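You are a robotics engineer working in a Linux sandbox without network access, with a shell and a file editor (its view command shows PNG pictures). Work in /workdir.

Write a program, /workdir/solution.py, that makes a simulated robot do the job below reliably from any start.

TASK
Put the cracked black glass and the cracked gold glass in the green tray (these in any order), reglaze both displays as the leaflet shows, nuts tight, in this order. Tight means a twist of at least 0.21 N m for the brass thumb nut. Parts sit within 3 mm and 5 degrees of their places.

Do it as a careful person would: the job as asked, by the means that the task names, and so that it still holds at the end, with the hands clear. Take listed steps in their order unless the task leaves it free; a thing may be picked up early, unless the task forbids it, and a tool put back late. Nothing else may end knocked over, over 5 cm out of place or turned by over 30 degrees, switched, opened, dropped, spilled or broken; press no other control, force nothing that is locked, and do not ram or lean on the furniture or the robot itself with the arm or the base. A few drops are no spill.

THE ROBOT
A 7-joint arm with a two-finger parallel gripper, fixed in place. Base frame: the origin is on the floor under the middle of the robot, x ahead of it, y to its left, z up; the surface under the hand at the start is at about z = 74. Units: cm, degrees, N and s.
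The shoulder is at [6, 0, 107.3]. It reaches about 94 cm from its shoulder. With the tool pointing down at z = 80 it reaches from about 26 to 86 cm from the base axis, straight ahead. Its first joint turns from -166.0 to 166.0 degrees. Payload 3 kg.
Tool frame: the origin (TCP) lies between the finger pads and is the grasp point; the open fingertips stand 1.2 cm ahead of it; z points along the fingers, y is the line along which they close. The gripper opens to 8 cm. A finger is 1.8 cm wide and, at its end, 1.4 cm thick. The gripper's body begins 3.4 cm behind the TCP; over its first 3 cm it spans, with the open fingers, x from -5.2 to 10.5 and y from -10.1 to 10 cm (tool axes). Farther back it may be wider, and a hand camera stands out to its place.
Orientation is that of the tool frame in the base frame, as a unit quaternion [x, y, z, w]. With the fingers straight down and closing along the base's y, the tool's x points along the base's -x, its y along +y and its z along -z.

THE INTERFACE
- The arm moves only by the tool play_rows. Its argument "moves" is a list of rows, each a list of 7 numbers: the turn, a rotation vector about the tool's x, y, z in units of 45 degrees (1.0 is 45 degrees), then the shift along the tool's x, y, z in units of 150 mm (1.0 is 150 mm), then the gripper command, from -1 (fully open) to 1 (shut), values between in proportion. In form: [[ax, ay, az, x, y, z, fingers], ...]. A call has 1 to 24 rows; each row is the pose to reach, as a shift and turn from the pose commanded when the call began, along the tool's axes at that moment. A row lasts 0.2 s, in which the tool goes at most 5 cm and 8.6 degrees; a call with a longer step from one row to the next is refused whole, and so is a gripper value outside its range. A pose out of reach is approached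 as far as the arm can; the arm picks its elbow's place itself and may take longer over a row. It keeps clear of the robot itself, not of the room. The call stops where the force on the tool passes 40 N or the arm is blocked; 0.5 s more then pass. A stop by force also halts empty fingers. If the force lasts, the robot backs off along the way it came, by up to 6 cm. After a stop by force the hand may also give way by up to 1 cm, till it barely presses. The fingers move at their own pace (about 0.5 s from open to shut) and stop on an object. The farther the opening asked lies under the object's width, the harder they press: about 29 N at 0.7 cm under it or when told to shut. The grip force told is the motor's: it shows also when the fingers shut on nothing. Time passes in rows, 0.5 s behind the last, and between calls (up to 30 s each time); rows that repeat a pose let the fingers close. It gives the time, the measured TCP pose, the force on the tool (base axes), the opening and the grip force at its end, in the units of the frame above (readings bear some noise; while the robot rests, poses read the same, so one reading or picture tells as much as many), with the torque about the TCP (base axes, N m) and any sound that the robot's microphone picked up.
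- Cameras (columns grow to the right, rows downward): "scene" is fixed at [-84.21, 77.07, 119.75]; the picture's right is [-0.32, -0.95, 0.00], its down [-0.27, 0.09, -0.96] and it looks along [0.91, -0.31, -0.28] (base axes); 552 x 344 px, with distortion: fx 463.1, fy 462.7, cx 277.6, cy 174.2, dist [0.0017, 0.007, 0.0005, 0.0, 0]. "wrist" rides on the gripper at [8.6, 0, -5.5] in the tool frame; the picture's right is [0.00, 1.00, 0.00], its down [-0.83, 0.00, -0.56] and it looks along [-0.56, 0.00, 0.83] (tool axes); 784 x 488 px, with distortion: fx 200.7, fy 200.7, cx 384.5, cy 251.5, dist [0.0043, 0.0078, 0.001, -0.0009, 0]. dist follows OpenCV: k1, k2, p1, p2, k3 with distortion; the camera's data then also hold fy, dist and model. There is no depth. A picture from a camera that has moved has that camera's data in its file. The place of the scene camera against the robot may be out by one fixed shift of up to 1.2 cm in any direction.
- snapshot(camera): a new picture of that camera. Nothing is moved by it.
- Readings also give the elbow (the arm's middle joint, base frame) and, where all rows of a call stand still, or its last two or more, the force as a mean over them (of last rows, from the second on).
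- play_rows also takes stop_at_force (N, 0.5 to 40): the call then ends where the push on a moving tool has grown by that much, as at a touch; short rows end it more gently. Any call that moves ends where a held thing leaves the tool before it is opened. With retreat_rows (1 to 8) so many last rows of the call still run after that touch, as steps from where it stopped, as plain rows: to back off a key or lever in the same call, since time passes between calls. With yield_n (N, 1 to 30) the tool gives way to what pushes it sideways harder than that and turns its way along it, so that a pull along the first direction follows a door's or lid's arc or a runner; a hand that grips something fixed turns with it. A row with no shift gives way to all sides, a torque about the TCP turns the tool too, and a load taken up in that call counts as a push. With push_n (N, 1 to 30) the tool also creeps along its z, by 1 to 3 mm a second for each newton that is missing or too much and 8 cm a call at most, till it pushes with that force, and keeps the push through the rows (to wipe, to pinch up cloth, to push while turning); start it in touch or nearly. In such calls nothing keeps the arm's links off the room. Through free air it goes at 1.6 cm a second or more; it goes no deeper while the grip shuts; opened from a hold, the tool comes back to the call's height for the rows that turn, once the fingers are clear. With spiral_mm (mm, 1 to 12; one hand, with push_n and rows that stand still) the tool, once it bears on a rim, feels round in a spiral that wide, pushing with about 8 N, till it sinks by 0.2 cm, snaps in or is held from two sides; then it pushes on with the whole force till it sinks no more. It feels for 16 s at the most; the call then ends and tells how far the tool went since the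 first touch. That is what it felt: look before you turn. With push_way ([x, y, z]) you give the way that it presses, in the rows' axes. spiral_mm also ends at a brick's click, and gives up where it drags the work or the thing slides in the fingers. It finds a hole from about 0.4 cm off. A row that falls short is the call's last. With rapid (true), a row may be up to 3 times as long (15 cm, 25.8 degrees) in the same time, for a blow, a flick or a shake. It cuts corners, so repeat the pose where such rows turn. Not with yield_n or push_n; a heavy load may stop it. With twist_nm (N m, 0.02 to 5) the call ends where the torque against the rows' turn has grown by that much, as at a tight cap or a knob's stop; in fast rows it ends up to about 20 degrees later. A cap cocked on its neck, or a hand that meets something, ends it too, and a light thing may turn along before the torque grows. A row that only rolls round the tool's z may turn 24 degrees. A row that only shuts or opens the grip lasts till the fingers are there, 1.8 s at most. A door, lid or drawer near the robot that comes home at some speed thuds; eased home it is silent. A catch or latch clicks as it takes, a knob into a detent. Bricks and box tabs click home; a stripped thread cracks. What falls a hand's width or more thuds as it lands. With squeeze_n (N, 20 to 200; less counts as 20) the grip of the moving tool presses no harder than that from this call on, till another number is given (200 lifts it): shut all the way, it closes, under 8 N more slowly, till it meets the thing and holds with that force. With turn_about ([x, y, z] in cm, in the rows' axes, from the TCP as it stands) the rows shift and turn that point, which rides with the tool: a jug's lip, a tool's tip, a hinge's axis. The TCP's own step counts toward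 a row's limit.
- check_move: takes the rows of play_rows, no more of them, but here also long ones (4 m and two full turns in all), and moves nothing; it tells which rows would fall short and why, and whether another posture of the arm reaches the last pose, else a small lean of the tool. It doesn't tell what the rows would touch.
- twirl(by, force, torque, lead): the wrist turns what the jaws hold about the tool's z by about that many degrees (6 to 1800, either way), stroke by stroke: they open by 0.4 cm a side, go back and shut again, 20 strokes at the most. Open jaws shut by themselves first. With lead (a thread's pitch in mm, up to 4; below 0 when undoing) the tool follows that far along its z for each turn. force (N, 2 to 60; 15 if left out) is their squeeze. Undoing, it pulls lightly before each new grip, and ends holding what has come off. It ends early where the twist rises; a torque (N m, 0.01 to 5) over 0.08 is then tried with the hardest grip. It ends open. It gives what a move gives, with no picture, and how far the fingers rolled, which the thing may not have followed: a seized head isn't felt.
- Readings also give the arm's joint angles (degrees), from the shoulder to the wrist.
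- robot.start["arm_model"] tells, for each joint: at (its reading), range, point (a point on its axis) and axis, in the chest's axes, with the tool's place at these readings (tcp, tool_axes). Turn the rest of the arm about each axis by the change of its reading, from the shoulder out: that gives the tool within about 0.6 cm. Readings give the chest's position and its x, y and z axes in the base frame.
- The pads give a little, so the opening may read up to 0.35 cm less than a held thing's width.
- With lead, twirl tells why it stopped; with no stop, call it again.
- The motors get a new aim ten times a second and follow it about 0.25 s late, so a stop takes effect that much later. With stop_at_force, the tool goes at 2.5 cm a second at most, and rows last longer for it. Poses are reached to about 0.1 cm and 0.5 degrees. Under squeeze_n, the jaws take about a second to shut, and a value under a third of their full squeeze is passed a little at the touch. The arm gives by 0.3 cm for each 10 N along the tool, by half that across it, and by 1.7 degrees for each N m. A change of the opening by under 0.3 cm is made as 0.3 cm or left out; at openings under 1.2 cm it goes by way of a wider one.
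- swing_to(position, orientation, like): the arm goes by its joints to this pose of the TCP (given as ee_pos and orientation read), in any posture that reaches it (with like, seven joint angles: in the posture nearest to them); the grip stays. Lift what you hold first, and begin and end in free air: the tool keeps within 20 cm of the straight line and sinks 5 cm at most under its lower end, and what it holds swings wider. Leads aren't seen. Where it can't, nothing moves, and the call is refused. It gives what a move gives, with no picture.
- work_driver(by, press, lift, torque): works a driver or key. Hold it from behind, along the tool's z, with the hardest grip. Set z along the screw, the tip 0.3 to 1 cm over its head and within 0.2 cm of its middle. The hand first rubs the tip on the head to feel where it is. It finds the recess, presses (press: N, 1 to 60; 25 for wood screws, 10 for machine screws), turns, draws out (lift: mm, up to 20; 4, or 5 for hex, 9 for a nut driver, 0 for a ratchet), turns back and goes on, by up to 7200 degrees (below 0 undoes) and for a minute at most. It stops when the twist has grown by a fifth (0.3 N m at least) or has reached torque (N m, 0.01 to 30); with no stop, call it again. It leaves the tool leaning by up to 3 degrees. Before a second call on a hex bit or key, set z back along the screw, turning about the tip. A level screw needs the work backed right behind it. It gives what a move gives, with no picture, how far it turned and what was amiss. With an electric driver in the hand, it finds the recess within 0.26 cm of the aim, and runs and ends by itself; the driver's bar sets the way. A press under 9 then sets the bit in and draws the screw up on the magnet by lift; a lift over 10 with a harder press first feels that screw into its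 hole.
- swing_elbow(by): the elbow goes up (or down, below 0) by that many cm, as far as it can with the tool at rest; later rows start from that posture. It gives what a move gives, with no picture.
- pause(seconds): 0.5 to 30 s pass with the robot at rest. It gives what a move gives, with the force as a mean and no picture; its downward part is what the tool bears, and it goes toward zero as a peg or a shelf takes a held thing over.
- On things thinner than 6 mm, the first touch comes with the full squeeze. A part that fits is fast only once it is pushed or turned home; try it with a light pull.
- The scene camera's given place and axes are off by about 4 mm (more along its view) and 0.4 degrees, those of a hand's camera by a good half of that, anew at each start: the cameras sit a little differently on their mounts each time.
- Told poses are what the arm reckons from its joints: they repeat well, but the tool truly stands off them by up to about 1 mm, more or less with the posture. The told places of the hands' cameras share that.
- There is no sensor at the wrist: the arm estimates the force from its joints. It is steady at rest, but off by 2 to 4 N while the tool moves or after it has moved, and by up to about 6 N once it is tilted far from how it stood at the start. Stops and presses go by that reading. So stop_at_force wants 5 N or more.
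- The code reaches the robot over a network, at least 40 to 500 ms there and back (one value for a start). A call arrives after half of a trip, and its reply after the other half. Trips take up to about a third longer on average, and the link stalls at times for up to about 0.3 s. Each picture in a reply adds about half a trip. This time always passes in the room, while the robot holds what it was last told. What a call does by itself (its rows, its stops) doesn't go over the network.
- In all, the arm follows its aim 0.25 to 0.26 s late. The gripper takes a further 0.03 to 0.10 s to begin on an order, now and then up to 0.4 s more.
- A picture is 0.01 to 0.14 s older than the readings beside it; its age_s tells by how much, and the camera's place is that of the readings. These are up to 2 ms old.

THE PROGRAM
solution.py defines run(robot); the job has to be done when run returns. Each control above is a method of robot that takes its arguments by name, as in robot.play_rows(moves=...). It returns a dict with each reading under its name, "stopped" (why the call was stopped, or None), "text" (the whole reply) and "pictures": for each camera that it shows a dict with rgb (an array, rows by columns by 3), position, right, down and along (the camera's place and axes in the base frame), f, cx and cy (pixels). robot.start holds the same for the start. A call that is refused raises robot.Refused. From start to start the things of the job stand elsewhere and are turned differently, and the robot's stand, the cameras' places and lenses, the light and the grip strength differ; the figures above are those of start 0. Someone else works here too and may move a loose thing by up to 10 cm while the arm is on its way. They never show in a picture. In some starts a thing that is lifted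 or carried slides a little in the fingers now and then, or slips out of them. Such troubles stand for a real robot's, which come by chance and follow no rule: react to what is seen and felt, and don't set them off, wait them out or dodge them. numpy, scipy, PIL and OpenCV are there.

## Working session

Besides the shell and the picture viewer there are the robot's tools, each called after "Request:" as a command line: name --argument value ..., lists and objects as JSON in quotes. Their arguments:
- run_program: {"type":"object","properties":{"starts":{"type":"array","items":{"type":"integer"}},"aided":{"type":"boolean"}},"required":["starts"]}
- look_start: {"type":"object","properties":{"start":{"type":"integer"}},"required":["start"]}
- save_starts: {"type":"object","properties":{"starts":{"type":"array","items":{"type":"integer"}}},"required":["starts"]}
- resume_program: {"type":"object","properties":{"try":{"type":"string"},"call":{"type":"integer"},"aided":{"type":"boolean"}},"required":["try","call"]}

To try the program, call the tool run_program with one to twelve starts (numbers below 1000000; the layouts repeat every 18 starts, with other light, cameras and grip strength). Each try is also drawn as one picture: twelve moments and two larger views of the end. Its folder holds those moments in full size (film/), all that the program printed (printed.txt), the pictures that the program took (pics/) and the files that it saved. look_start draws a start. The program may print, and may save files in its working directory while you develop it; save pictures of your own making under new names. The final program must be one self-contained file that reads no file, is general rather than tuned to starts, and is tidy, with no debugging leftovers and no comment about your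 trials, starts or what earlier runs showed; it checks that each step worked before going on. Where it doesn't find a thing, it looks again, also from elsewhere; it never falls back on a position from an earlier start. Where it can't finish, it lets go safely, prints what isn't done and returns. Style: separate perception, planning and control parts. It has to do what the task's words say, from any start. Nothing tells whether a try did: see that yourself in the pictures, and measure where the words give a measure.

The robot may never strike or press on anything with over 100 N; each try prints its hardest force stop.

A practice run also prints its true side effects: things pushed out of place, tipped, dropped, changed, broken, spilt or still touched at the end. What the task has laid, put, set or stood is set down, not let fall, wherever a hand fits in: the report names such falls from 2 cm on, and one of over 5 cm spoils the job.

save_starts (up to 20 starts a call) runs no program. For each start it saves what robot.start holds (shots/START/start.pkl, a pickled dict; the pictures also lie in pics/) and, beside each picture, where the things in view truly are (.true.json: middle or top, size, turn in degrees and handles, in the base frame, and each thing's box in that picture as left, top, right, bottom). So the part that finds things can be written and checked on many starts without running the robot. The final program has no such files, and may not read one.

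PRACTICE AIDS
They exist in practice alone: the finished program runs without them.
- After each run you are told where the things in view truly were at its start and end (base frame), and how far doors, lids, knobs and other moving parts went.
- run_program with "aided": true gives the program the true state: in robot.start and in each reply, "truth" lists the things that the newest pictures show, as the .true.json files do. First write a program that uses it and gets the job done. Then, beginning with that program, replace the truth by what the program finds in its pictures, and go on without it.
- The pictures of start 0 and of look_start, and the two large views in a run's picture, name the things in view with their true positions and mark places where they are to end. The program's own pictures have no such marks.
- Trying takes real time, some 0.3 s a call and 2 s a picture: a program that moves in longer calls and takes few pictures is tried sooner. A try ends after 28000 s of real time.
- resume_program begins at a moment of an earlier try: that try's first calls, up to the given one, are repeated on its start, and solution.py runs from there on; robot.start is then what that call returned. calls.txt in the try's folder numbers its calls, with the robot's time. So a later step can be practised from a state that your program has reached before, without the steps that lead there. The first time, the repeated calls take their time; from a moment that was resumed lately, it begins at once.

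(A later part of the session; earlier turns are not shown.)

```bash
cd /workdir && ls && wc -l src/*.py dev/*.py && cat src/a_head.py src/b_parts.py
```

```text
__pycache__
build.sh
dev
pics
runs
shots
solution.py
src
start0
    83 src/a_head.py
   229 src/b_parts.py
   306 src/c_perception.py
   351 src/d_planning.py
   620 src/e_control.py
   146 src/f_job.py
    57 dev/ba.py
    25 dev/base0.py
    28 dev/cam0.py
    27 dev/det.py
    44 dev/dims.py
    42 dev/drop.py
     6 dev/ds.py
    11 dev/errs.py
    85 dev/exp1.py
    25 dev/exp2.py
    23 dev/exp3.py
    19 dev/exp4.py
    19 dev/exp5.py
    35 dev/exp6.py
    18 dev/falls.py
    17 dev/fl.py
    14 dev/lay.py
    45 dev/lg.py
    16 dev/m1.py
    16 dev/m2.py
    22 dev/m3.py
    17 dev/m4.py
    29 dev/m5.py
    44 dev/m6.py
    25 dev/mk.py
    36 dev/mk2.py
    10 dev/mont.py
    26 dev/ob.py
    22 dev/refit.py
    21 dev/s1.py
    16 dev/s2.py
    22 dev/s3.py
    25 dev/st.py
     8 dev/sub.py
    19 dev/t1.py
    22 dev/tight1.py
    98 dev/trace.py
  2769 total
"""Scrap two cracked glasses and reglaze both displays in the bonding mould.

The file has five parts: geometry helpers, the catalogue of parts, perception,
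planning and control; the job at the end ties them together.
Lengths are in cm, angles in degrees and poses are 4 x 4 matrices in the base frame.
"""
from dataclasses import dataclass, field, replace
from functools import cached_property
from itertools import combinations, islice, product

import cv2
import numpy as np
from scipy.ndimage import gaussian_filter1d
from scipy.optimize import least_squares, linprog
from scipy.spatial.transform import Rotation


# ============================================================================
# Geometry
# ============================================================================

def pose(x=0.0, y=0.0, z=0.0, yaw=0.0):
    """A level pose."""
    return motion([x, y, z, 0.0, 0.0, yaw])


def motion(step):
    """The pose of a shift and a rotation vector."""
    result = np.eye(4)
    result[:3, :3] = Rotation.from_rotvec(np.radians(step[3:])).as_matrix()
    result[:3, 3] = step[:3]
    return result


def step_between(start, end):
    """The shift and rotation vector from one pose to another, in the axes of the first."""
    change = np.linalg.solve(start, end)
    return np.r_[change[:3, 3], np.degrees(Rotation.from_matrix(change[:3, :3]).as_rotvec())]


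def transform(frame, points):
    return np.asarray(points, float) @ frame[:3, :3].T + frame[:3, 3]


def raised(frame, height):
    return pose(z=height) @ frame


def yaw_of(frame):
    return np.degrees(np.arctan2(frame[1, 0] - frame[0, 1], frame[0, 0] + frame[1, 1]))


def tilt_of(frame):
    return np.degrees(np.arccos(np.clip(frame[2, 2], -1.0, 1.0)))


def levelled(frame):
    return pose(*frame[:3, 3], yaw_of(frame))


def unit(angle):
    return pose(yaw=angle)[:2, 0]


def apart(first, second):
    """The distance between two poses, seen from above."""
    return float(np.hypot(*(first[:2, 3] - second[:2, 3])))


def wrap(angle, period=360.0):
    return (angle + period / 2) % period - period / 2


def box(x, y, z):
    """The corners of a box that is given by three ranges."""
    return np.array([(a, b, c) for a in x for b in y for c in z], float)


def grid(x, y, z, spacing):
    """Points all over a level rectangle that is given by two ranges."""
    xs, ys = (np.linspace(*ends, int(np.ptp(ends) / spacing) + 2) for ends in (x, y))
    return box(xs, ys, (z,))


# ============================================================================
# Catalogue: what the parts look like
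# ============================================================================
# A part's origin is the middle of its underside. Its edges are rows of
# (point, outward normal, depth of the wall under the edge, index of a tone);
# the tone is the mix of red, green and blue that is greater inside the edge.
# Its spots are rows of (point, index of a paint); a paint is a range of
# redness, of yellowness and of lightness. Its faces are the rectangles that a
# hand meets from above, each as the pose of its middle and its two half sizes.

TONES = np.array([(-.22, -.65, -.13), (.2, .3, .5), (-.7, 0, .7), (.7, 0, -.7),
                  (.7, -.7, 0), (-.7, .7, 0), (.3, 0, -1), (-1, 0, .4)], np.float32)
DARK, WHITE, BLUE, YELLOW, RED, GREEN, GOLD, TINTED = range(len(TONES))

PAINTS = np.array([[(-.05, .05), (-.04, .065), (0, .72)], [(-.04, .045), (-.04, .055), (.85, 9)],
                   [(-.05, .05), (-.04, .055), (0, 9)], [(-1, -.06), (-1, -.02), (0, 9)],
                   [(-1, -.1), (.08, 1), (0, 9)], [(.18, .38), (.03, .15), (0, 9)],
                   [(.03, .3), (.12, .4), (0, 9)], [(.01, .13), (.1, .25), (0, 9)],
                   [(-1, 1), (-1, .125), (0, 9)],
                   [(-1, 1), (-1, 1), (.55, 9)]])
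SOOT, CHALK, GREY, AZURE, GRASS, CORAL, AMBER, STRAW, NOT_AMBER, NOT_SOOT = range(len(PAINTS))


def line(start, end, z, tone, wall=0.0, trim=0.2):
    """An edge that has the inside on its left."""
    start, end = np.array(start, float), np.array(end, float)
    length = np.linalg.norm(end - start)
    along = (end - start) / length
    stations = np.linspace(trim, length - trim, max(2, round(length / 0.35)))
    return np.array([[*(start + s * along), z, along[1], -along[0], wall, tone] for s in stations])


def chain(corners, z, tone, wall=0.0, trim=0.2):
    return np.vstack([line(a, b, z, tone, wall, trim) for a, b in zip(corners, corners[1:])])


def outline(corners, z, tone, wall=0.0, trim=0.2):
    return chain(corners + corners[:1], z, tone, wall, trim)


def rectangle(x, y, z, tone, wall=0.0, trim=0.2):
    corners = [(x[0], y[0]), (x[1], y[0]), (x[1], y[1]), (x[0], y[1])]
    return outline(corners, z, tone, wall, trim)


def circle(x, y, radius, z, tone, wall=0.0, count=16):
    angles = np.arange(count) * 2 * np.pi / count
    return np.array([[x + radius * c, y + radius * s, z, c, s, wall, tone]
                     for c, s in zip(np.cos(angles), np.sin(angles))])


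def dodecagon(radius, z, tone, wall):
    corners = circle(0, 0, radius, z, tone, count=24)[1::2, :2]
    return outline(list(corners), z, tone, wall)


def spots(xs, ys, z, paint):
    return np.array([(x, y, z, paint) for x in xs for y in ys], float)


def ring(radius, z, paint):
    return np.c_[circle(0, 0, radius, z, 0, count=8)[:, :3], np.full(8, paint)]


def face(x, y, z, half_x, half_y):
    return [(pose(x, y, z), (half_x, half_y))]


def mirrored_faces(x, y, *rest):
    return [each for a in {x, -x} for b in {y, -y} for each in face(a, b, *rest)]


@dataclass
class Grip:
    span: float                   # the part's width between the fingers
    tips: float                   # height of the fingertips over its underside
    headings: tuple               # of the tool, against the part
    offsets: tuple = (0.0,)       # of the fingers from its middle, along the heading
    rolls: tuple = (0.0,)         # of the tool; the fingers square a thick part up as they shut
    play: tuple = (0.15, 0.05, 0.3, 2, 3, 1)      # how far it may shift and turn between them


@dataclass
class Righting:
    """How a part that lies the wrong way up is set on a pedestal, and rolled there towards the pedestal's -x."""
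    perch: np.ndarray             # its pose on the pedestal
    span: float = 0.0             # its width between the fingers that roll it
    turns: tuple = ()             # the x and z of their tips before and after each quarter turn


@dataclass(eq=False)
class Kind:
    name: str
    size: tuple
    edges: np.ndarray
    spots: np.ndarray
    symmetry: float = 360.0       # the turn after which it looks the same
    height: float = 0.0           # of its underside over the bench, as supplied
    count: int = 1
    grip: Grip = None
    faces: list = None
    tumbles: tuple = ((15, 0), (0, 22))           # tilts about its x and y, either way, that a fall leads to
    drawing: np.ndarray = field(default_factory=pose)     # the frame of its edges and spots
    righting: Righting = None     # for one that lies the wrong way up

    def __post_init__(self):
        width, length, thickness = self.size
        self.faces = self.faces or face(0, 0, thickness, width / 2, length / 2)
        self.ranges = (-width / 2, width / 2), (-length / 2, length / 2)
        self.corners = box(*self.ranges, (0, thickness))
        self.underside = grid(*self.ranges, 0, 0.3)

    def displacement(self, first, second):
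        """How far its corners lie apart at two poses, seen from above."""
        return np.hypot(*(transform(first, self.corners) - transform(second, self.corners))[:, :2].T).max()

    def rise(self, first, second):
        """How much higher each of its corners lies at the second of two poses."""
        return (transform(second, self.corners) - transform(first, self.corners))[:, 2]


BENCH_HEIGHT = 74.0               # roughly; it is measured on the mould
BASE_HEIGHT, REST_HEIGHT = 2.0, 2.5
BED_X, BAR_Y, STUD_X = 4.2, 6.4, 9.8
PIN_TOP, DOWEL_TOP, STUD_TOP = 0.82, 1.15, 3.65
TALLEST_PART = 3.5
NUT_WHEEL = 1.08                  # the height of a nut's twelve-sided wheel, which has a boss under it


def glass_edges(tone):
    return np.vstack([rectangle((-2.9, 2.9), (-6.1, 6.1), 0.2, tone, 0.2, 0.6),
                      chain([(2.55, 4.5), (2.55, -4.47), (-2.55, -4.47), (-2.55, 4.5)], 0.2, tone)])


def glass_spots(frame_paint):
    return np.vstack([spots((-2.1, -1.6, 1.6, 2.1), (-5.6, 5.5), 0.2, frame_paint),
                      spots((-1.2, 1.2), (-3, 0, 2), 0.2, GREY)])


def flat_grip(span, tips):
    return Grip(span, tips, (90, -90), (2.0, -2.0, 2.8, -2.8, 0.0, 3.7, -3.7, 4.6, -4.6, 5.5, -5.5))


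ROLLS = (0, 4, -4, 8, -8, 12, -12)
REST = face(0, 0, 0, 1.8, 4.5) + face(0, 0, 0.2 - REST_HEIGHT, 2.6, 5.1)
REST_PITCH = 9.2                  # of the two pedestals of a double rest
REST_LINK = face(0, 0, 0.2 - REST_HEIGHT, REST_PITCH / 2, 5)
DISPLAY_UNDER_GLASS = pose(0, -1.6, -0.2)
LABELS = np.vstack([rectangle((-8.5, 8.5), (-8.9, -7.7), 0, YELLOW), rectangle((-8.5, 8.5), (7.7, 8.9), 0, WHITE)])

EMPTY_MOULD = Kind(
    "bonding mould", (23, 18, 0.5),
    np.vstack([LABELS, *(rectangle((x - 2.2, x + 2.2), (-5, 5), 0.5, BLUE, 0.5, 0.3) for x in (-BED_X, BED_X))]),
    spots((-BED_X, BED_X), (-3, 0, 3), 0.5, AZURE))
MOULD = Kind(
    "bonding mould", (23, 18, 0.5),
    np.vstack([LABELS, *(chain(list(side * np.array([(8.5, -8.93), (11.41, -8.93), (11.41, 8.93), (8.5, 8.93)])),
                               0, BLUE, trim=0.3) for side in (1, -1))]),
    np.vstack([spots((-10.5, 10.5), (-8, 8), 0, GREY), spots((-7.8, 7.8), (-8.3,), 0, AMBER)]), height=BASE_HEIGHT,
    faces=(face(0, 0, 0, 11.5, 9) + mirrored_faces(BED_X, 0, 0.5, 2.2, 5)
           + mirrored_faces(STUD_X, 0, STUD_TOP, 0.4, 0.4) + mirrored_faces(7.8, 6.8, DOWEL_TOP, 0.3, 0.3)
           + [each for x, y in ((-3, 4.2), (3, 4.2), (-1.9, 5.9), (1.9, 5.9))
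              for each in mirrored_faces(BED_X + x, y, PIN_TOP, 0.2, 0.2)]))
LEAFLET = Kind(
    "leaflet", (42.7, 15, 26), line((-21.3, 0), (21.3, 0), 0.3, WHITE),
    np.vstack([spots(np.linspace(-20, 20, 9), (z * 0.58,), z, CHALK) for z in (1.5, 4, 7)]),
    count=2, faces=[(motion([0, 7.3, 13, 60, 0, 0]), (21.4, 15))])
TRAY = Kind(
    "green tray", (16, 15, 2.5), rectangle((-8, 8), (-7.5, 7.5), 2.4, GREEN, 2.0, 1.2),
    spots((-6, 0, 6), (-6, 6), 1.5, GRASS), symmetry=180,
    faces=face(0, 0, 0.4, 8, 7.5) + mirrored_faces(7.85, 0, 2.5, 0.15, 7.5) + mirrored_faces(0, 7.35, 2.5, 8, 0.15))
GOLD_GLASS = Kind(
    "cracked gold glass", (5.8, 12.2, 0.2), glass_edges(YELLOW), glass_spots(STRAW),
    height=REST_HEIGHT + 0.2, grip=flat_grip(5.8, -0.8))
BLACK_GLASS = Kind(
    "cracked black glass", (5.8, 12.2, 0.2), glass_edges(DARK), glass_spots(SOOT),
    height=REST_HEIGHT + 0.2, grip=flat_grip(5.8, -0.8))
DISPLAY = Kind(
    "bare display", (5.4, 11.2, 0.2),
    np.vstack([chain([(2.7, -4.45), (2.7, 5.6), (-2.7, 5.6), (-2.7, -4.45)], 0.2, DARK, 0.2),
               chain([(1.2, -5.6), (2.7, -5.6), (2.7, -4.45), (-2.7, -4.45), (-2.7, -5.6), (-1.2, -5.6)],
                     0.2, YELLOW),
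               rectangle((-1.08, 1.08), (-5.15, -4.7), 0.2, BLUE, trim=0.15)]),
    np.vstack([spots((-2.2, -1.6, 1.6, 2.2), (-5.05,), 0.2, AMBER), spots((-1.5, 1.5), (-3, 4), 0.2, GREY)]),
    height=REST_HEIGHT, count=2, grip=flat_grip(5.4, -0.75), faces=face(0, 0, 0.2, 2.5, 5.6))
BAR = Kind(
    "black guide bar", (17, 2.4, 1.45),
    outline([(-8.5, -1.2), (8.5, -1.2), (8.5, 1.2), (7.2, 1.2), (7.2, 0.2), (1.2, 0.2), (1.2, 1.2),
             (-1.2, 1.2), (-1.2, 0.2), (-7.2, 0.2), (-7.2, 1.2), (-8.5, 1.2)], 1.45, DARK, 1.45),
    np.vstack([spots(np.linspace(-7, 7, 5), (-0.5,), 1.0, SOOT), spots((-7.8, 0, 7.8), (0.6,), 1.0, SOOT),
               spots((-4.2, 4.2), (-2.8, 2.2), 0.7, NOT_SOOT), spots((-10.2, 10.2), (0,), 0.7, NOT_SOOT)]),
    count=2, grip=Grip(2.4, 0.25, (0, 180), rolls=ROLLS), tumbles=((0, 8), (35, 0)))
NEW_GLASS = Kind(
    "new white glass", (5.8, 12.2, 0.2),
    np.vstack([glass_edges(WHITE), rectangle((-1.2, 1.2), (5.2, 5.55), 0.2, DARK, trim=0.15)]),
    glass_spots(CHALK), height=REST_HEIGHT, count=2, grip=flat_grip(5.8, -0.75))
PAD = Kind(
    "orange press pad", (5.6, 11.8, 0.4), rectangle((-2.8, 2.8), (-5.9, 5.9), 0.4, RED, 0.4, 0.6),
    spots((-2, 2), (-5, 0, 5), 0.4, CORAL),
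    symmetry=180, height=REST_HEIGHT, count=2, grip=flat_grip(5.6, -0.5))
PLATE = Kind(
    "clear press plate", (22, 13.2, 3.5),
    np.vstack([rectangle((-11, 11), (-6.6, 6.6), 0.8, TINTED), circle(0, 0, 1.38, 3.4, DARK, 1.6, 32)]),
    ring(0.7, 3.0, SOOT), symmetry=180,
    grip=Grip(2.8, 1.5, (90, -90, 60, -60, 120, -120), play=(0.1, 0.008, 0.3, 1, 2, 4)),
    faces=face(0, 0, 0.8, 11, 6.6) + face(0, 0, 3.5, 1.4, 1.4))
NUT = Kind(
    "brass thumb nut", (3, 3, 1.5),
    np.vstack([dodecagon(1.49, 1.5, GOLD, NUT_WHEEL), circle(0, 0, 0.42, 1.5, DARK, count=12)]),
    np.vstack([ring(0.95, 1.4, AMBER), ring(2.9, 0.8, NOT_AMBER)]),
    symmetry=30, count=2, grip=Grip(2.9, 0.25, range(0, 360, 15), rolls=ROLLS, play=(0.008, 0.008, 0.3, 1, 2, 4)))

# The postures in which a fall may leave a nut or a bar. Those of a bar share its x axis.
FLIPPED_NUT = replace(
    NUT, edges=np.vstack([dodecagon(1.49, NUT_WHEEL, GOLD, NUT_WHEEL), circle(0, 0, 0.42, 1.5, DARK, count=12)]),
    spots=np.vstack([ring(1.0, 1.0, AMBER), ring(2.9, 0.5, NOT_AMBER)]),
    righting=Righting(pose(), 2.9, (((0, 0.54), (0, 1.45)), ((0, 1.45), (0, 0.96)))))
FLIPPED_BAR = replace(
    BAR, drawing=pose(yaw=180),
    righting=Righting(pose(yaw=90), 2.4, (((1.2, 0.5), (0.2, 2.4)), ((0.1, 1.9), (-0.7, 0.85)))))
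TEETH_UP = replace(
    BAR, size=(17, 1.45, 2.4), faces=None, grip=Grip(1.45, 0.8, (0, 180), rolls=ROLLS), tumbles=((0, 8),),
    drawing=motion([0, 0.725, 1.2, 90, 0, 0]), righting=Righting(pose(yaw=90), 2.4, FLIPPED_BAR.righting.turns[1:]))
TEETH_DOWN = replace(
    TEETH_UP, grip=replace(TEETH_UP.grip, tips=1.5), drawing=motion([0, -0.725, 1.2, -90, 0, 0]),
    righting=Righting(pose(-1.2, yaw=90) @ motion([0, 0, 0, 38, 0, 0]) @ pose(0, 0.725)))
POSTURES = {NUT.name: (NUT, FLIPPED_NUT), BAR.name: (BAR, TEETH_UP, TEETH_DOWN)}
END_FOR_END = {BAR: FLIPPED_BAR, FLIPPED_BAR: BAR, TEETH_UP: TEETH_UP, TEETH_DOWN: TEETH_DOWN}    # these look alike
```

```bash
cd /workdir && cat src/c_perception.py
```

```text
# ============================================================================
# Perception
# ============================================================================

CLOSELY, WIDELY = (6, 4, 2.5, 1.5), (10, 6, 4, 2.5, 1.5)      # pixels that a fit searches, pass by pass


class Calibration:
    """Corrections to what a camera tells: its mount (6), focal length, centre (2) and k1."""
    SPREAD = np.array([.3, .3, .3, .3, .3, .3, .7, .7, .7, .002])

    def __init__(self):
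        self.values = np.zeros(len(self.SPREAD))


def camera_pose(shot):
    axes = np.column_stack([shot["right"], shot["down"], shot["along"]])
    return motion(np.r_[shot["position"], Rotation.from_matrix(axes).as_rotvec(degrees=True)])


class Picture:
    """A picture with the camera that took it and the pixels that can be trusted."""

    def __init__(self, shot, calibration, told=None):
        self.rgb = np.asarray(shot["rgb"], np.float32)
        self.calibration = calibration
        self.lens = [shot["f"], shot.get("fy", shot["f"]), shot["cx"], shot["cy"]]
        self.distortion = list(shot.get("dist", [0.0] * 5))
        self.told = camera_pose(shot) if told is None else told
        self.clear = np.zeros(self.rgb.shape[:2], np.uint8)
        self.clear[4:-4, 4:-4] = 1

    @property
    def camera(self):
        return self.told @ motion(self.calibration.values[:6])

    def project(self, points):
        """Pixels of points; those out of the field of view land far off the picture."""
        camera = self.camera
        local = (points - camera[:3, 3]) @ camera[:3, :3]
        depth = np.maximum(local[..., 2], 1e-3)
        x, y = np.clip(local[..., 0] / depth, -3, 3), np.clip(local[..., 1] / depth, -3, 3)
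        df, dx, dy, dk = self.calibration.values[6:]
        fx, fy, cx, cy = self.lens
        k1, k2, p1, p2, k3 = self.distortion
        r2 = x * x + y * y
        radial = 1 + r2 * (k1 + dk + r2 * (k2 + r2 * k3))
        u = (fx + df) * (x * radial + 2 * p1 * x * y + p2 * (r2 + 2 * x * x)) + cx + dx - 0.5
        v = (fy + df) * (y * radial + p1 * (r2 + 2 * y * y) + 2 * p2 * x * y) + cy + dy - 0.5
        return np.stack([u, v], axis=-1)

    def sample(self, pixels, image=None, mode=cv2.INTER_LINEAR):
        grid = pixels.astype(np.float32)
        return cv2.remap(self.rgb if image is None else image, grid[..., 0], grid[..., 1], mode)

    def sees(self, pixels):
        return self.sample(np.atleast_3d(pixels.T).T.reshape(-1, 1, 2), self.clear,
                           cv2.INTER_NEAREST).reshape(pixels.shape[:-1]) > 0

    @cached_property
    def hues(self):
        """Redness, yellowness and lightness of each pixel."""
        red, green, blue = cv2.split(cv2.GaussianBlur(self.rgb, (0, 0), 0.8))
        total = red + green + blue + 30
        return np.dstack([(red - green) / total, (green - blue) / total,
                          total / np.float32(np.percentile(total[:300:4, ::4], 65))])

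    def painted(self, pixels, paints):
        """Which pixels show their paint."""
        hues, ranges = self.sample(pixels, self.hues), PAINTS[paints]
        return ((hues > ranges[..., 0]) & (hues < ranges[..., 1])).all(-1)

    def cover(self, corners, margin=4):
        """Distrust the pixels behind a convex body."""
        pixels = np.clip(self.project(corners), -3000, 3000)
        hull = cv2.convexHull(pixels.astype(np.int32))
        cv2.fillConvexPoly(self.clear, hull, 0)
        cv2.polylines(self.clear, [hull], True, 0, 2 * margin)

    def cover_gripper(self, tool, opening):
        """Distrust the pixels behind the fingers and the hand."""
        for side in (-1, 1):
            tip = box((-.9, .9), (opening / 2, opening / 2 + 1.5), (-.6, 1.2))
            shank = np.vstack([box((-.9, .9), (opening / 2 + 1, opening / 2 + 1.6), (-.5,)),
                               box((-1.1, 1.1), (opening / 2 + .6, opening / 2 + 2.9), (-3.4,))])
            for body in (tip, shank):
                self.cover(transform(tool, body * [1, side, 1]), 6)
        self.cover(transform(tool, box((-5, 2.6), (-10, 10), (-3.4, -5))), 6)


@dataclass
class Sighting:
    kind: Kind
    pose: np.ndarray
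    support: float                # how well the pictures confirm the edges in view, from 0 to 1
    visible: float                # share of the edge points that are in view
    likeness: float               # share of the spots in view that have their paint

    @property
    def merit(self):
        return self.support * (0.5 + 0.5 * self.likeness) * min(1.0, self.visible / 0.5)


def find_edges(picture, edges, frame, reach):
    """Search along each edge's normal, `reach` pixels either way, for a step of its tone.

    Returns the edge points in view (in the part's frame), the pixels found for them, the
    normals in the picture, which of the points were found and which lie on lengthwise edges.
    """
    points, normals = edges[:, :3].copy(), np.c_[edges[:, 3:5], np.zeros(len(edges))]
    eye = np.linalg.solve(frame, picture.camera[:, 3])[:3]
    from_below = eye[2] < 0.7
    points[:, 2] -= edges[:, 5] * ((((eye - points) * normals).sum(1) > 0) != from_below)
    pixels = picture.project(transform(frame, points))
    in_view = picture.sees(pixels)
    points, normals, pixels = points[in_view], normals[in_view], pixels[in_view]
    if not len(points):
        return points, pixels, pixels, np.zeros(0, bool), np.zeros(0, bool)
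    along = picture.project(transform(frame, points + 0.02 * np.cross([0, 0, 1], normals))) - pixels
    along /= np.linalg.norm(along, axis=1, keepdims=True) + 1e-12
    outward = np.c_[-along[:, 1], along[:, 0]] * (-1 if from_below else 1)
    offsets = np.arange(-reach - 2.5, reach + 2.6, 0.25)
    grid = pixels[:, None] + offsets[None, :, None] * outward[:, None]
    colours = sum(picture.sample(grid + k * along[:, None], mode=cv2.INTER_CUBIC) for k in (-1, 0, 1))
    profile = np.einsum("nsc,nc->ns", colours / 3, TONES[edges[in_view, 6].astype(int)])
    slope = -4 * gaussian_filter1d(profile, 2.5, axis=1, order=1)
    peaks = (slope >= np.roll(slope, 1, 1)) & (slope > np.roll(slope, -1, 1)) & (abs(offsets) <= reach)
    merit = np.where(peaks, slope * np.exp(-0.8 * (offsets / reach) ** 2), 0)
    best, rows = merit.argmax(1).clip(1, len(offsets) - 2), np.arange(len(points))
    before, top, after = (slope[rows, best + k] for k in (-1, 0, 1))
    fraction = np.clip((after - before) / (2 * (2 * top - before - after) + 1e-9), -1, 1)
    found = pixels + (offsets[best] + 0.25 * fraction)[:, None] * outward
    return points, found, outward, peaks[rows, best] & (top > 2.0), abs(normals[:, 0]) > 0.7


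def misfit(picture, frame, matches):
    """How many pixels the found edges lie off those of a part at this pose."""
    points, found, outward, valid, _ = matches
    return ((picture.project(transform(frame, points[valid])) - found[valid]) * outward[valid]).sum(1)


def judge(kind, frame, pictures):
    """How well a part at this pose explains the pictures; its sides and ends count alike."""
    agreed, sides, paints, drawing = [], [], [], frame @ kind.drawing
    for picture in pictures:
        matches = find_edges(picture, kind.edges, drawing, 1.5)
        close = matches[3].copy()
        close[matches[3]] = abs(misfit(picture, drawing, matches)) < 0.9
        agreed.append(close)
        sides.append(matches[4])
        pixels = picture.project(transform(drawing, kind.spots[:, :3]))[None]
        paints.append(picture.painted(pixels, kind.spots[:, 3].astype(int))[picture.sees(pixels)])
    visible = max(map(len, agreed)) / len(kind.edges)
    agreed, sides, paints = map(np.concatenate, (agreed, sides, paints))
    shares = [agreed[group].sum() / max(group.sum(), 3) for group in (sides, ~sides)]
    return Sighting(kind, frame, float(np.sqrt(np.prod(shares))), visible, paints.mean() if len(paints) else 0.0)


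def fit(kind, guess, pictures, spread, reaches=CLOSELY, pivot=None):
    """Refine a pose on the edges.

    `spread` tells how far it may be off along and about the axes of `pivot`, or else its own.
    """
    pivot = guess if pivot is None else pivot
    spread, step, lever = np.asarray(spread, float), np.zeros(6), np.linalg.solve(pivot, guess)
    for reach in reaches:
        matches = [find_edges(p, kind.edges, pivot @ motion(step) @ lever @ kind.drawing, reach) for p in pictures]
        scale = max(0.3, reach / 4)

        def errors(trial):
            frame = pivot @ motion(trial) @ lever @ kind.drawing
            return np.concatenate([misfit(p, frame, m) for p, m in zip(pictures, matches)])

        error = errors(step)
        slopes = np.column_stack([errors(step + 1e-3 * axis) - error for axis in np.eye(6)]) / 1e-3
        for _ in range(5):
            weighted = slopes.T / (scale ** 2 + error ** 2) / 4
            change = np.linalg.solve(weighted @ slopes + np.diag(spread ** -2),
                                     weighted @ error + step / spread ** 2)
            step, error = step - change, error - slopes @ change
    return judge(kind, pivot @ motion(step) @ lever, pictures)


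def track(kind, guess, pictures, contact):
    """Fit a part that the fingers hold at the level pose `contact`; it may have slid or swung there."""
    best, bonus = fit(kind, guess, pictures, kind.grip.play, pivot=contact), 0.06
    for slide, swing in product((0, -0.5, 0.5, -1.0), (0, 5, -5, 12, -12, 22, -22)):
        if best.support > 0.8:
            break
        start = contact @ motion([0, 0, slide, 0, swing, 0]) @ np.linalg.solve(contact, guess)
        other = fit(kind, start, pictures, kind.grip.play, WIDELY, contact)
        if other.merit > best.merit + bonus:
            best, bonus = other, 0.0
    return best


def detect(kind, pictures, area, extent, heights, spread, tilts=()):
    """All likely places of a part in an area, at some heights over it and some tilts; the best first."""
    middle = pose(z=kind.size[2] / 2)
    turns = [pose()] + [middle @ motion([0, 0, 0, sign * x, sign * y, 0]) @ np.linalg.inv(middle)
                        for x, y in tilts for sign in (1, -1)]
    sightings = [fit(kind, place @ turn, pictures, spread, WIDELY if tilts else CLOSELY)
                 for height in heights
                 for score, place in search(kind, pictures, area @ pose(z=height), extent, count=kind.count + 3)
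                 for turn in turns if score > 0.12]
    sightings.sort(key=lambda s: -s.merit)
    sightings += [fit(kind, s.pose @ pose(yaw=180), pictures, spread) for s in sightings[:12] if kind.symmetry == 360]
    distinct = []
    for sighting in sorted(sightings, key=lambda s: -s.merit):
        if all(apart(sighting.pose, other.pose) > 0.8 * min(kind.size[:2]) for other in distinct):
            distinct.append(sighting)
    return distinct


def calibrate(calibration, pictures, guess):
    """Fit the wrist camera's corrections and the mould's pose to pictures from all round."""
    def apply(numbers):
        calibration.values = numbers[4:] * Calibration.SPREAD
        return guess @ pose(*numbers[:4])

    numbers = np.r_[np.zeros(4), calibration.values / Calibration.SPREAD]
    for reach in (9, 6, 4, 2.5, 1.5):
        mould = apply(numbers)
        matches = [find_edges(p, EMPTY_MOULD.edges, mould, reach) for p in pictures]

        def errors(trial):
            frame = apply(trial)
            return np.concatenate([misfit(p, frame, m) for p, m in zip(pictures, matches)] + [trial[4:]])

        numbers = least_squares(errors, numbers, loss="soft_l1", f_scale=reach / 6, max_nfev=12).x
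    return judge(EMPTY_MOULD, apply(numbers), pictures)


def search(kind, pictures, area, extent, turns=None, count=4, scale=4.0):
    """The best matches of a part that lies in the xy plane of the pose `area`.

    The pictures are redrawn as seen from above at `scale` pixels a cm, and the part's
    edges and spots are slid and turned over them, `extent` cm either way from the area's origin.
    Returns pairs of a score (at most 1) and a pose, the best first.
    """
    edges = kind.edges
    radius = max(np.hypot(*points[:, :2].T).max() for points in (edges, kind.spots))
    border = int(radius * scale) + 2
    half = (np.array(extent) * scale).astype(int)
    xs, ys = (np.arange(-h - border, h + border + 1) / scale for h in half)
    layers = edges[:, [2, 5, 6]]
    slopes = {(z, wall, tone): [slope_map(pictures, area @ pose(z=level), xs, ys, TONES[int(tone)])
                                for level in ((z, z - wall) if wall > 0.5 else (z,))]
              for z, wall, tone in np.unique(layers, axis=0)}
    paints = {(z, paint): paint_map(pictures, area @ pose(z=z), xs, ys, int(paint))
              for z, paint in np.unique(kind.spots[:, 2:], axis=0)}
    if turns is None:
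        turns = np.arange(0, kind.symmetry, min(6.0, 100 / (radius * scale)))
    columns, rows = 2 * half + 1
    best, best_turn = np.full((rows, columns), -1, np.float32), np.zeros((rows, columns))
    for turn in turns:
        turned = pose(yaw=turn)[:2, :2].T
        edge_cells, spot_cells = (np.rint(points[:, :2] @ turned * scale).astype(int) + border
                                  for points in (edges, kind.spots))
        score, across = np.zeros_like(best), {}
        for (i, j), (nx, ny), layer in zip(edge_cells, (edges[:, 3:5] @ turned).round(2), layers):
            key = (nx, ny, *layer)
            if key not in across:
                across[key] = np.max([cv2.addWeighted(x, -nx, y, -ny, 0) for x, y in slopes[key[2:]]], axis=0)
            score += across[key][j:j + rows, i:i + columns]
        likeness = sum(paints[tuple(layer)][j:j + rows, i:i + columns]
                       for (i, j), layer in zip(spot_cells, kind.spots[:, 2:])) / len(kind.spots)
        score *= (0.2 + 0.8 * likeness ** 2) / len(edges)
        best_turn[score > best] = turn
        np.maximum(best, score, out=best)
    matches = []
    for _ in range(count):
        j, i = np.unravel_index(best.argmax(), best.shape)
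        place = pose(xs[i + border], ys[j + border], 0, best_turn[j, i])
        matches.append((float(best[j, i]), area @ place))
        cv2.circle(best, (int(i), int(j)), int(0.7 * min(kind.size[:2]) * scale), -1, -1)
    return matches


def blend(pictures, plane, xs, ys, draw):
    """Merge what `draw` makes of each picture on a plane; the nearest view weighs most."""
    x, y = np.meshgrid(xs, ys)
    points = transform(plane, np.stack([x, y, np.zeros_like(x)], axis=-1))
    total, weight = 0.0, 1e-12
    for picture in pictures:
        pixels = picture.project(points)
        seen = cv2.erode(picture.sample(pixels, picture.clear, cv2.INTER_NEAREST), np.ones((3, 3)))
        nearness = seen * np.linalg.norm(points - picture.camera[:3, 3], axis=-1) ** -3
        total, weight = total + nearness * draw(picture, pixels), weight + nearness
    return (total / weight).astype(np.float32)


def slope_map(pictures, plane, xs, ys, tone):
    """The direction in which a tone rises, at each spot of a plane; shorter where it is faint."""
    def draw(picture, pixels):
        drawn = picture.sample(pixels, cv2.GaussianBlur(picture.rgb @ tone, (0, 0), 0.6))
        drawn = cv2.GaussianBlur(drawn, (0, 0), 0.7)
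        slope = np.array([cv2.Sobel(drawn, -1, 1, 0), cv2.Sobel(drawn, -1, 0, 1)]) / 8
        return slope / (np.hypot(*slope) + 4)

    return blend(pictures, plane, xs, ys, draw)


def paint_map(pictures, plane, xs, ys, paint):
    return blend(pictures, plane, xs, ys, lambda picture, pixels: picture.painted(pixels, paint))
```

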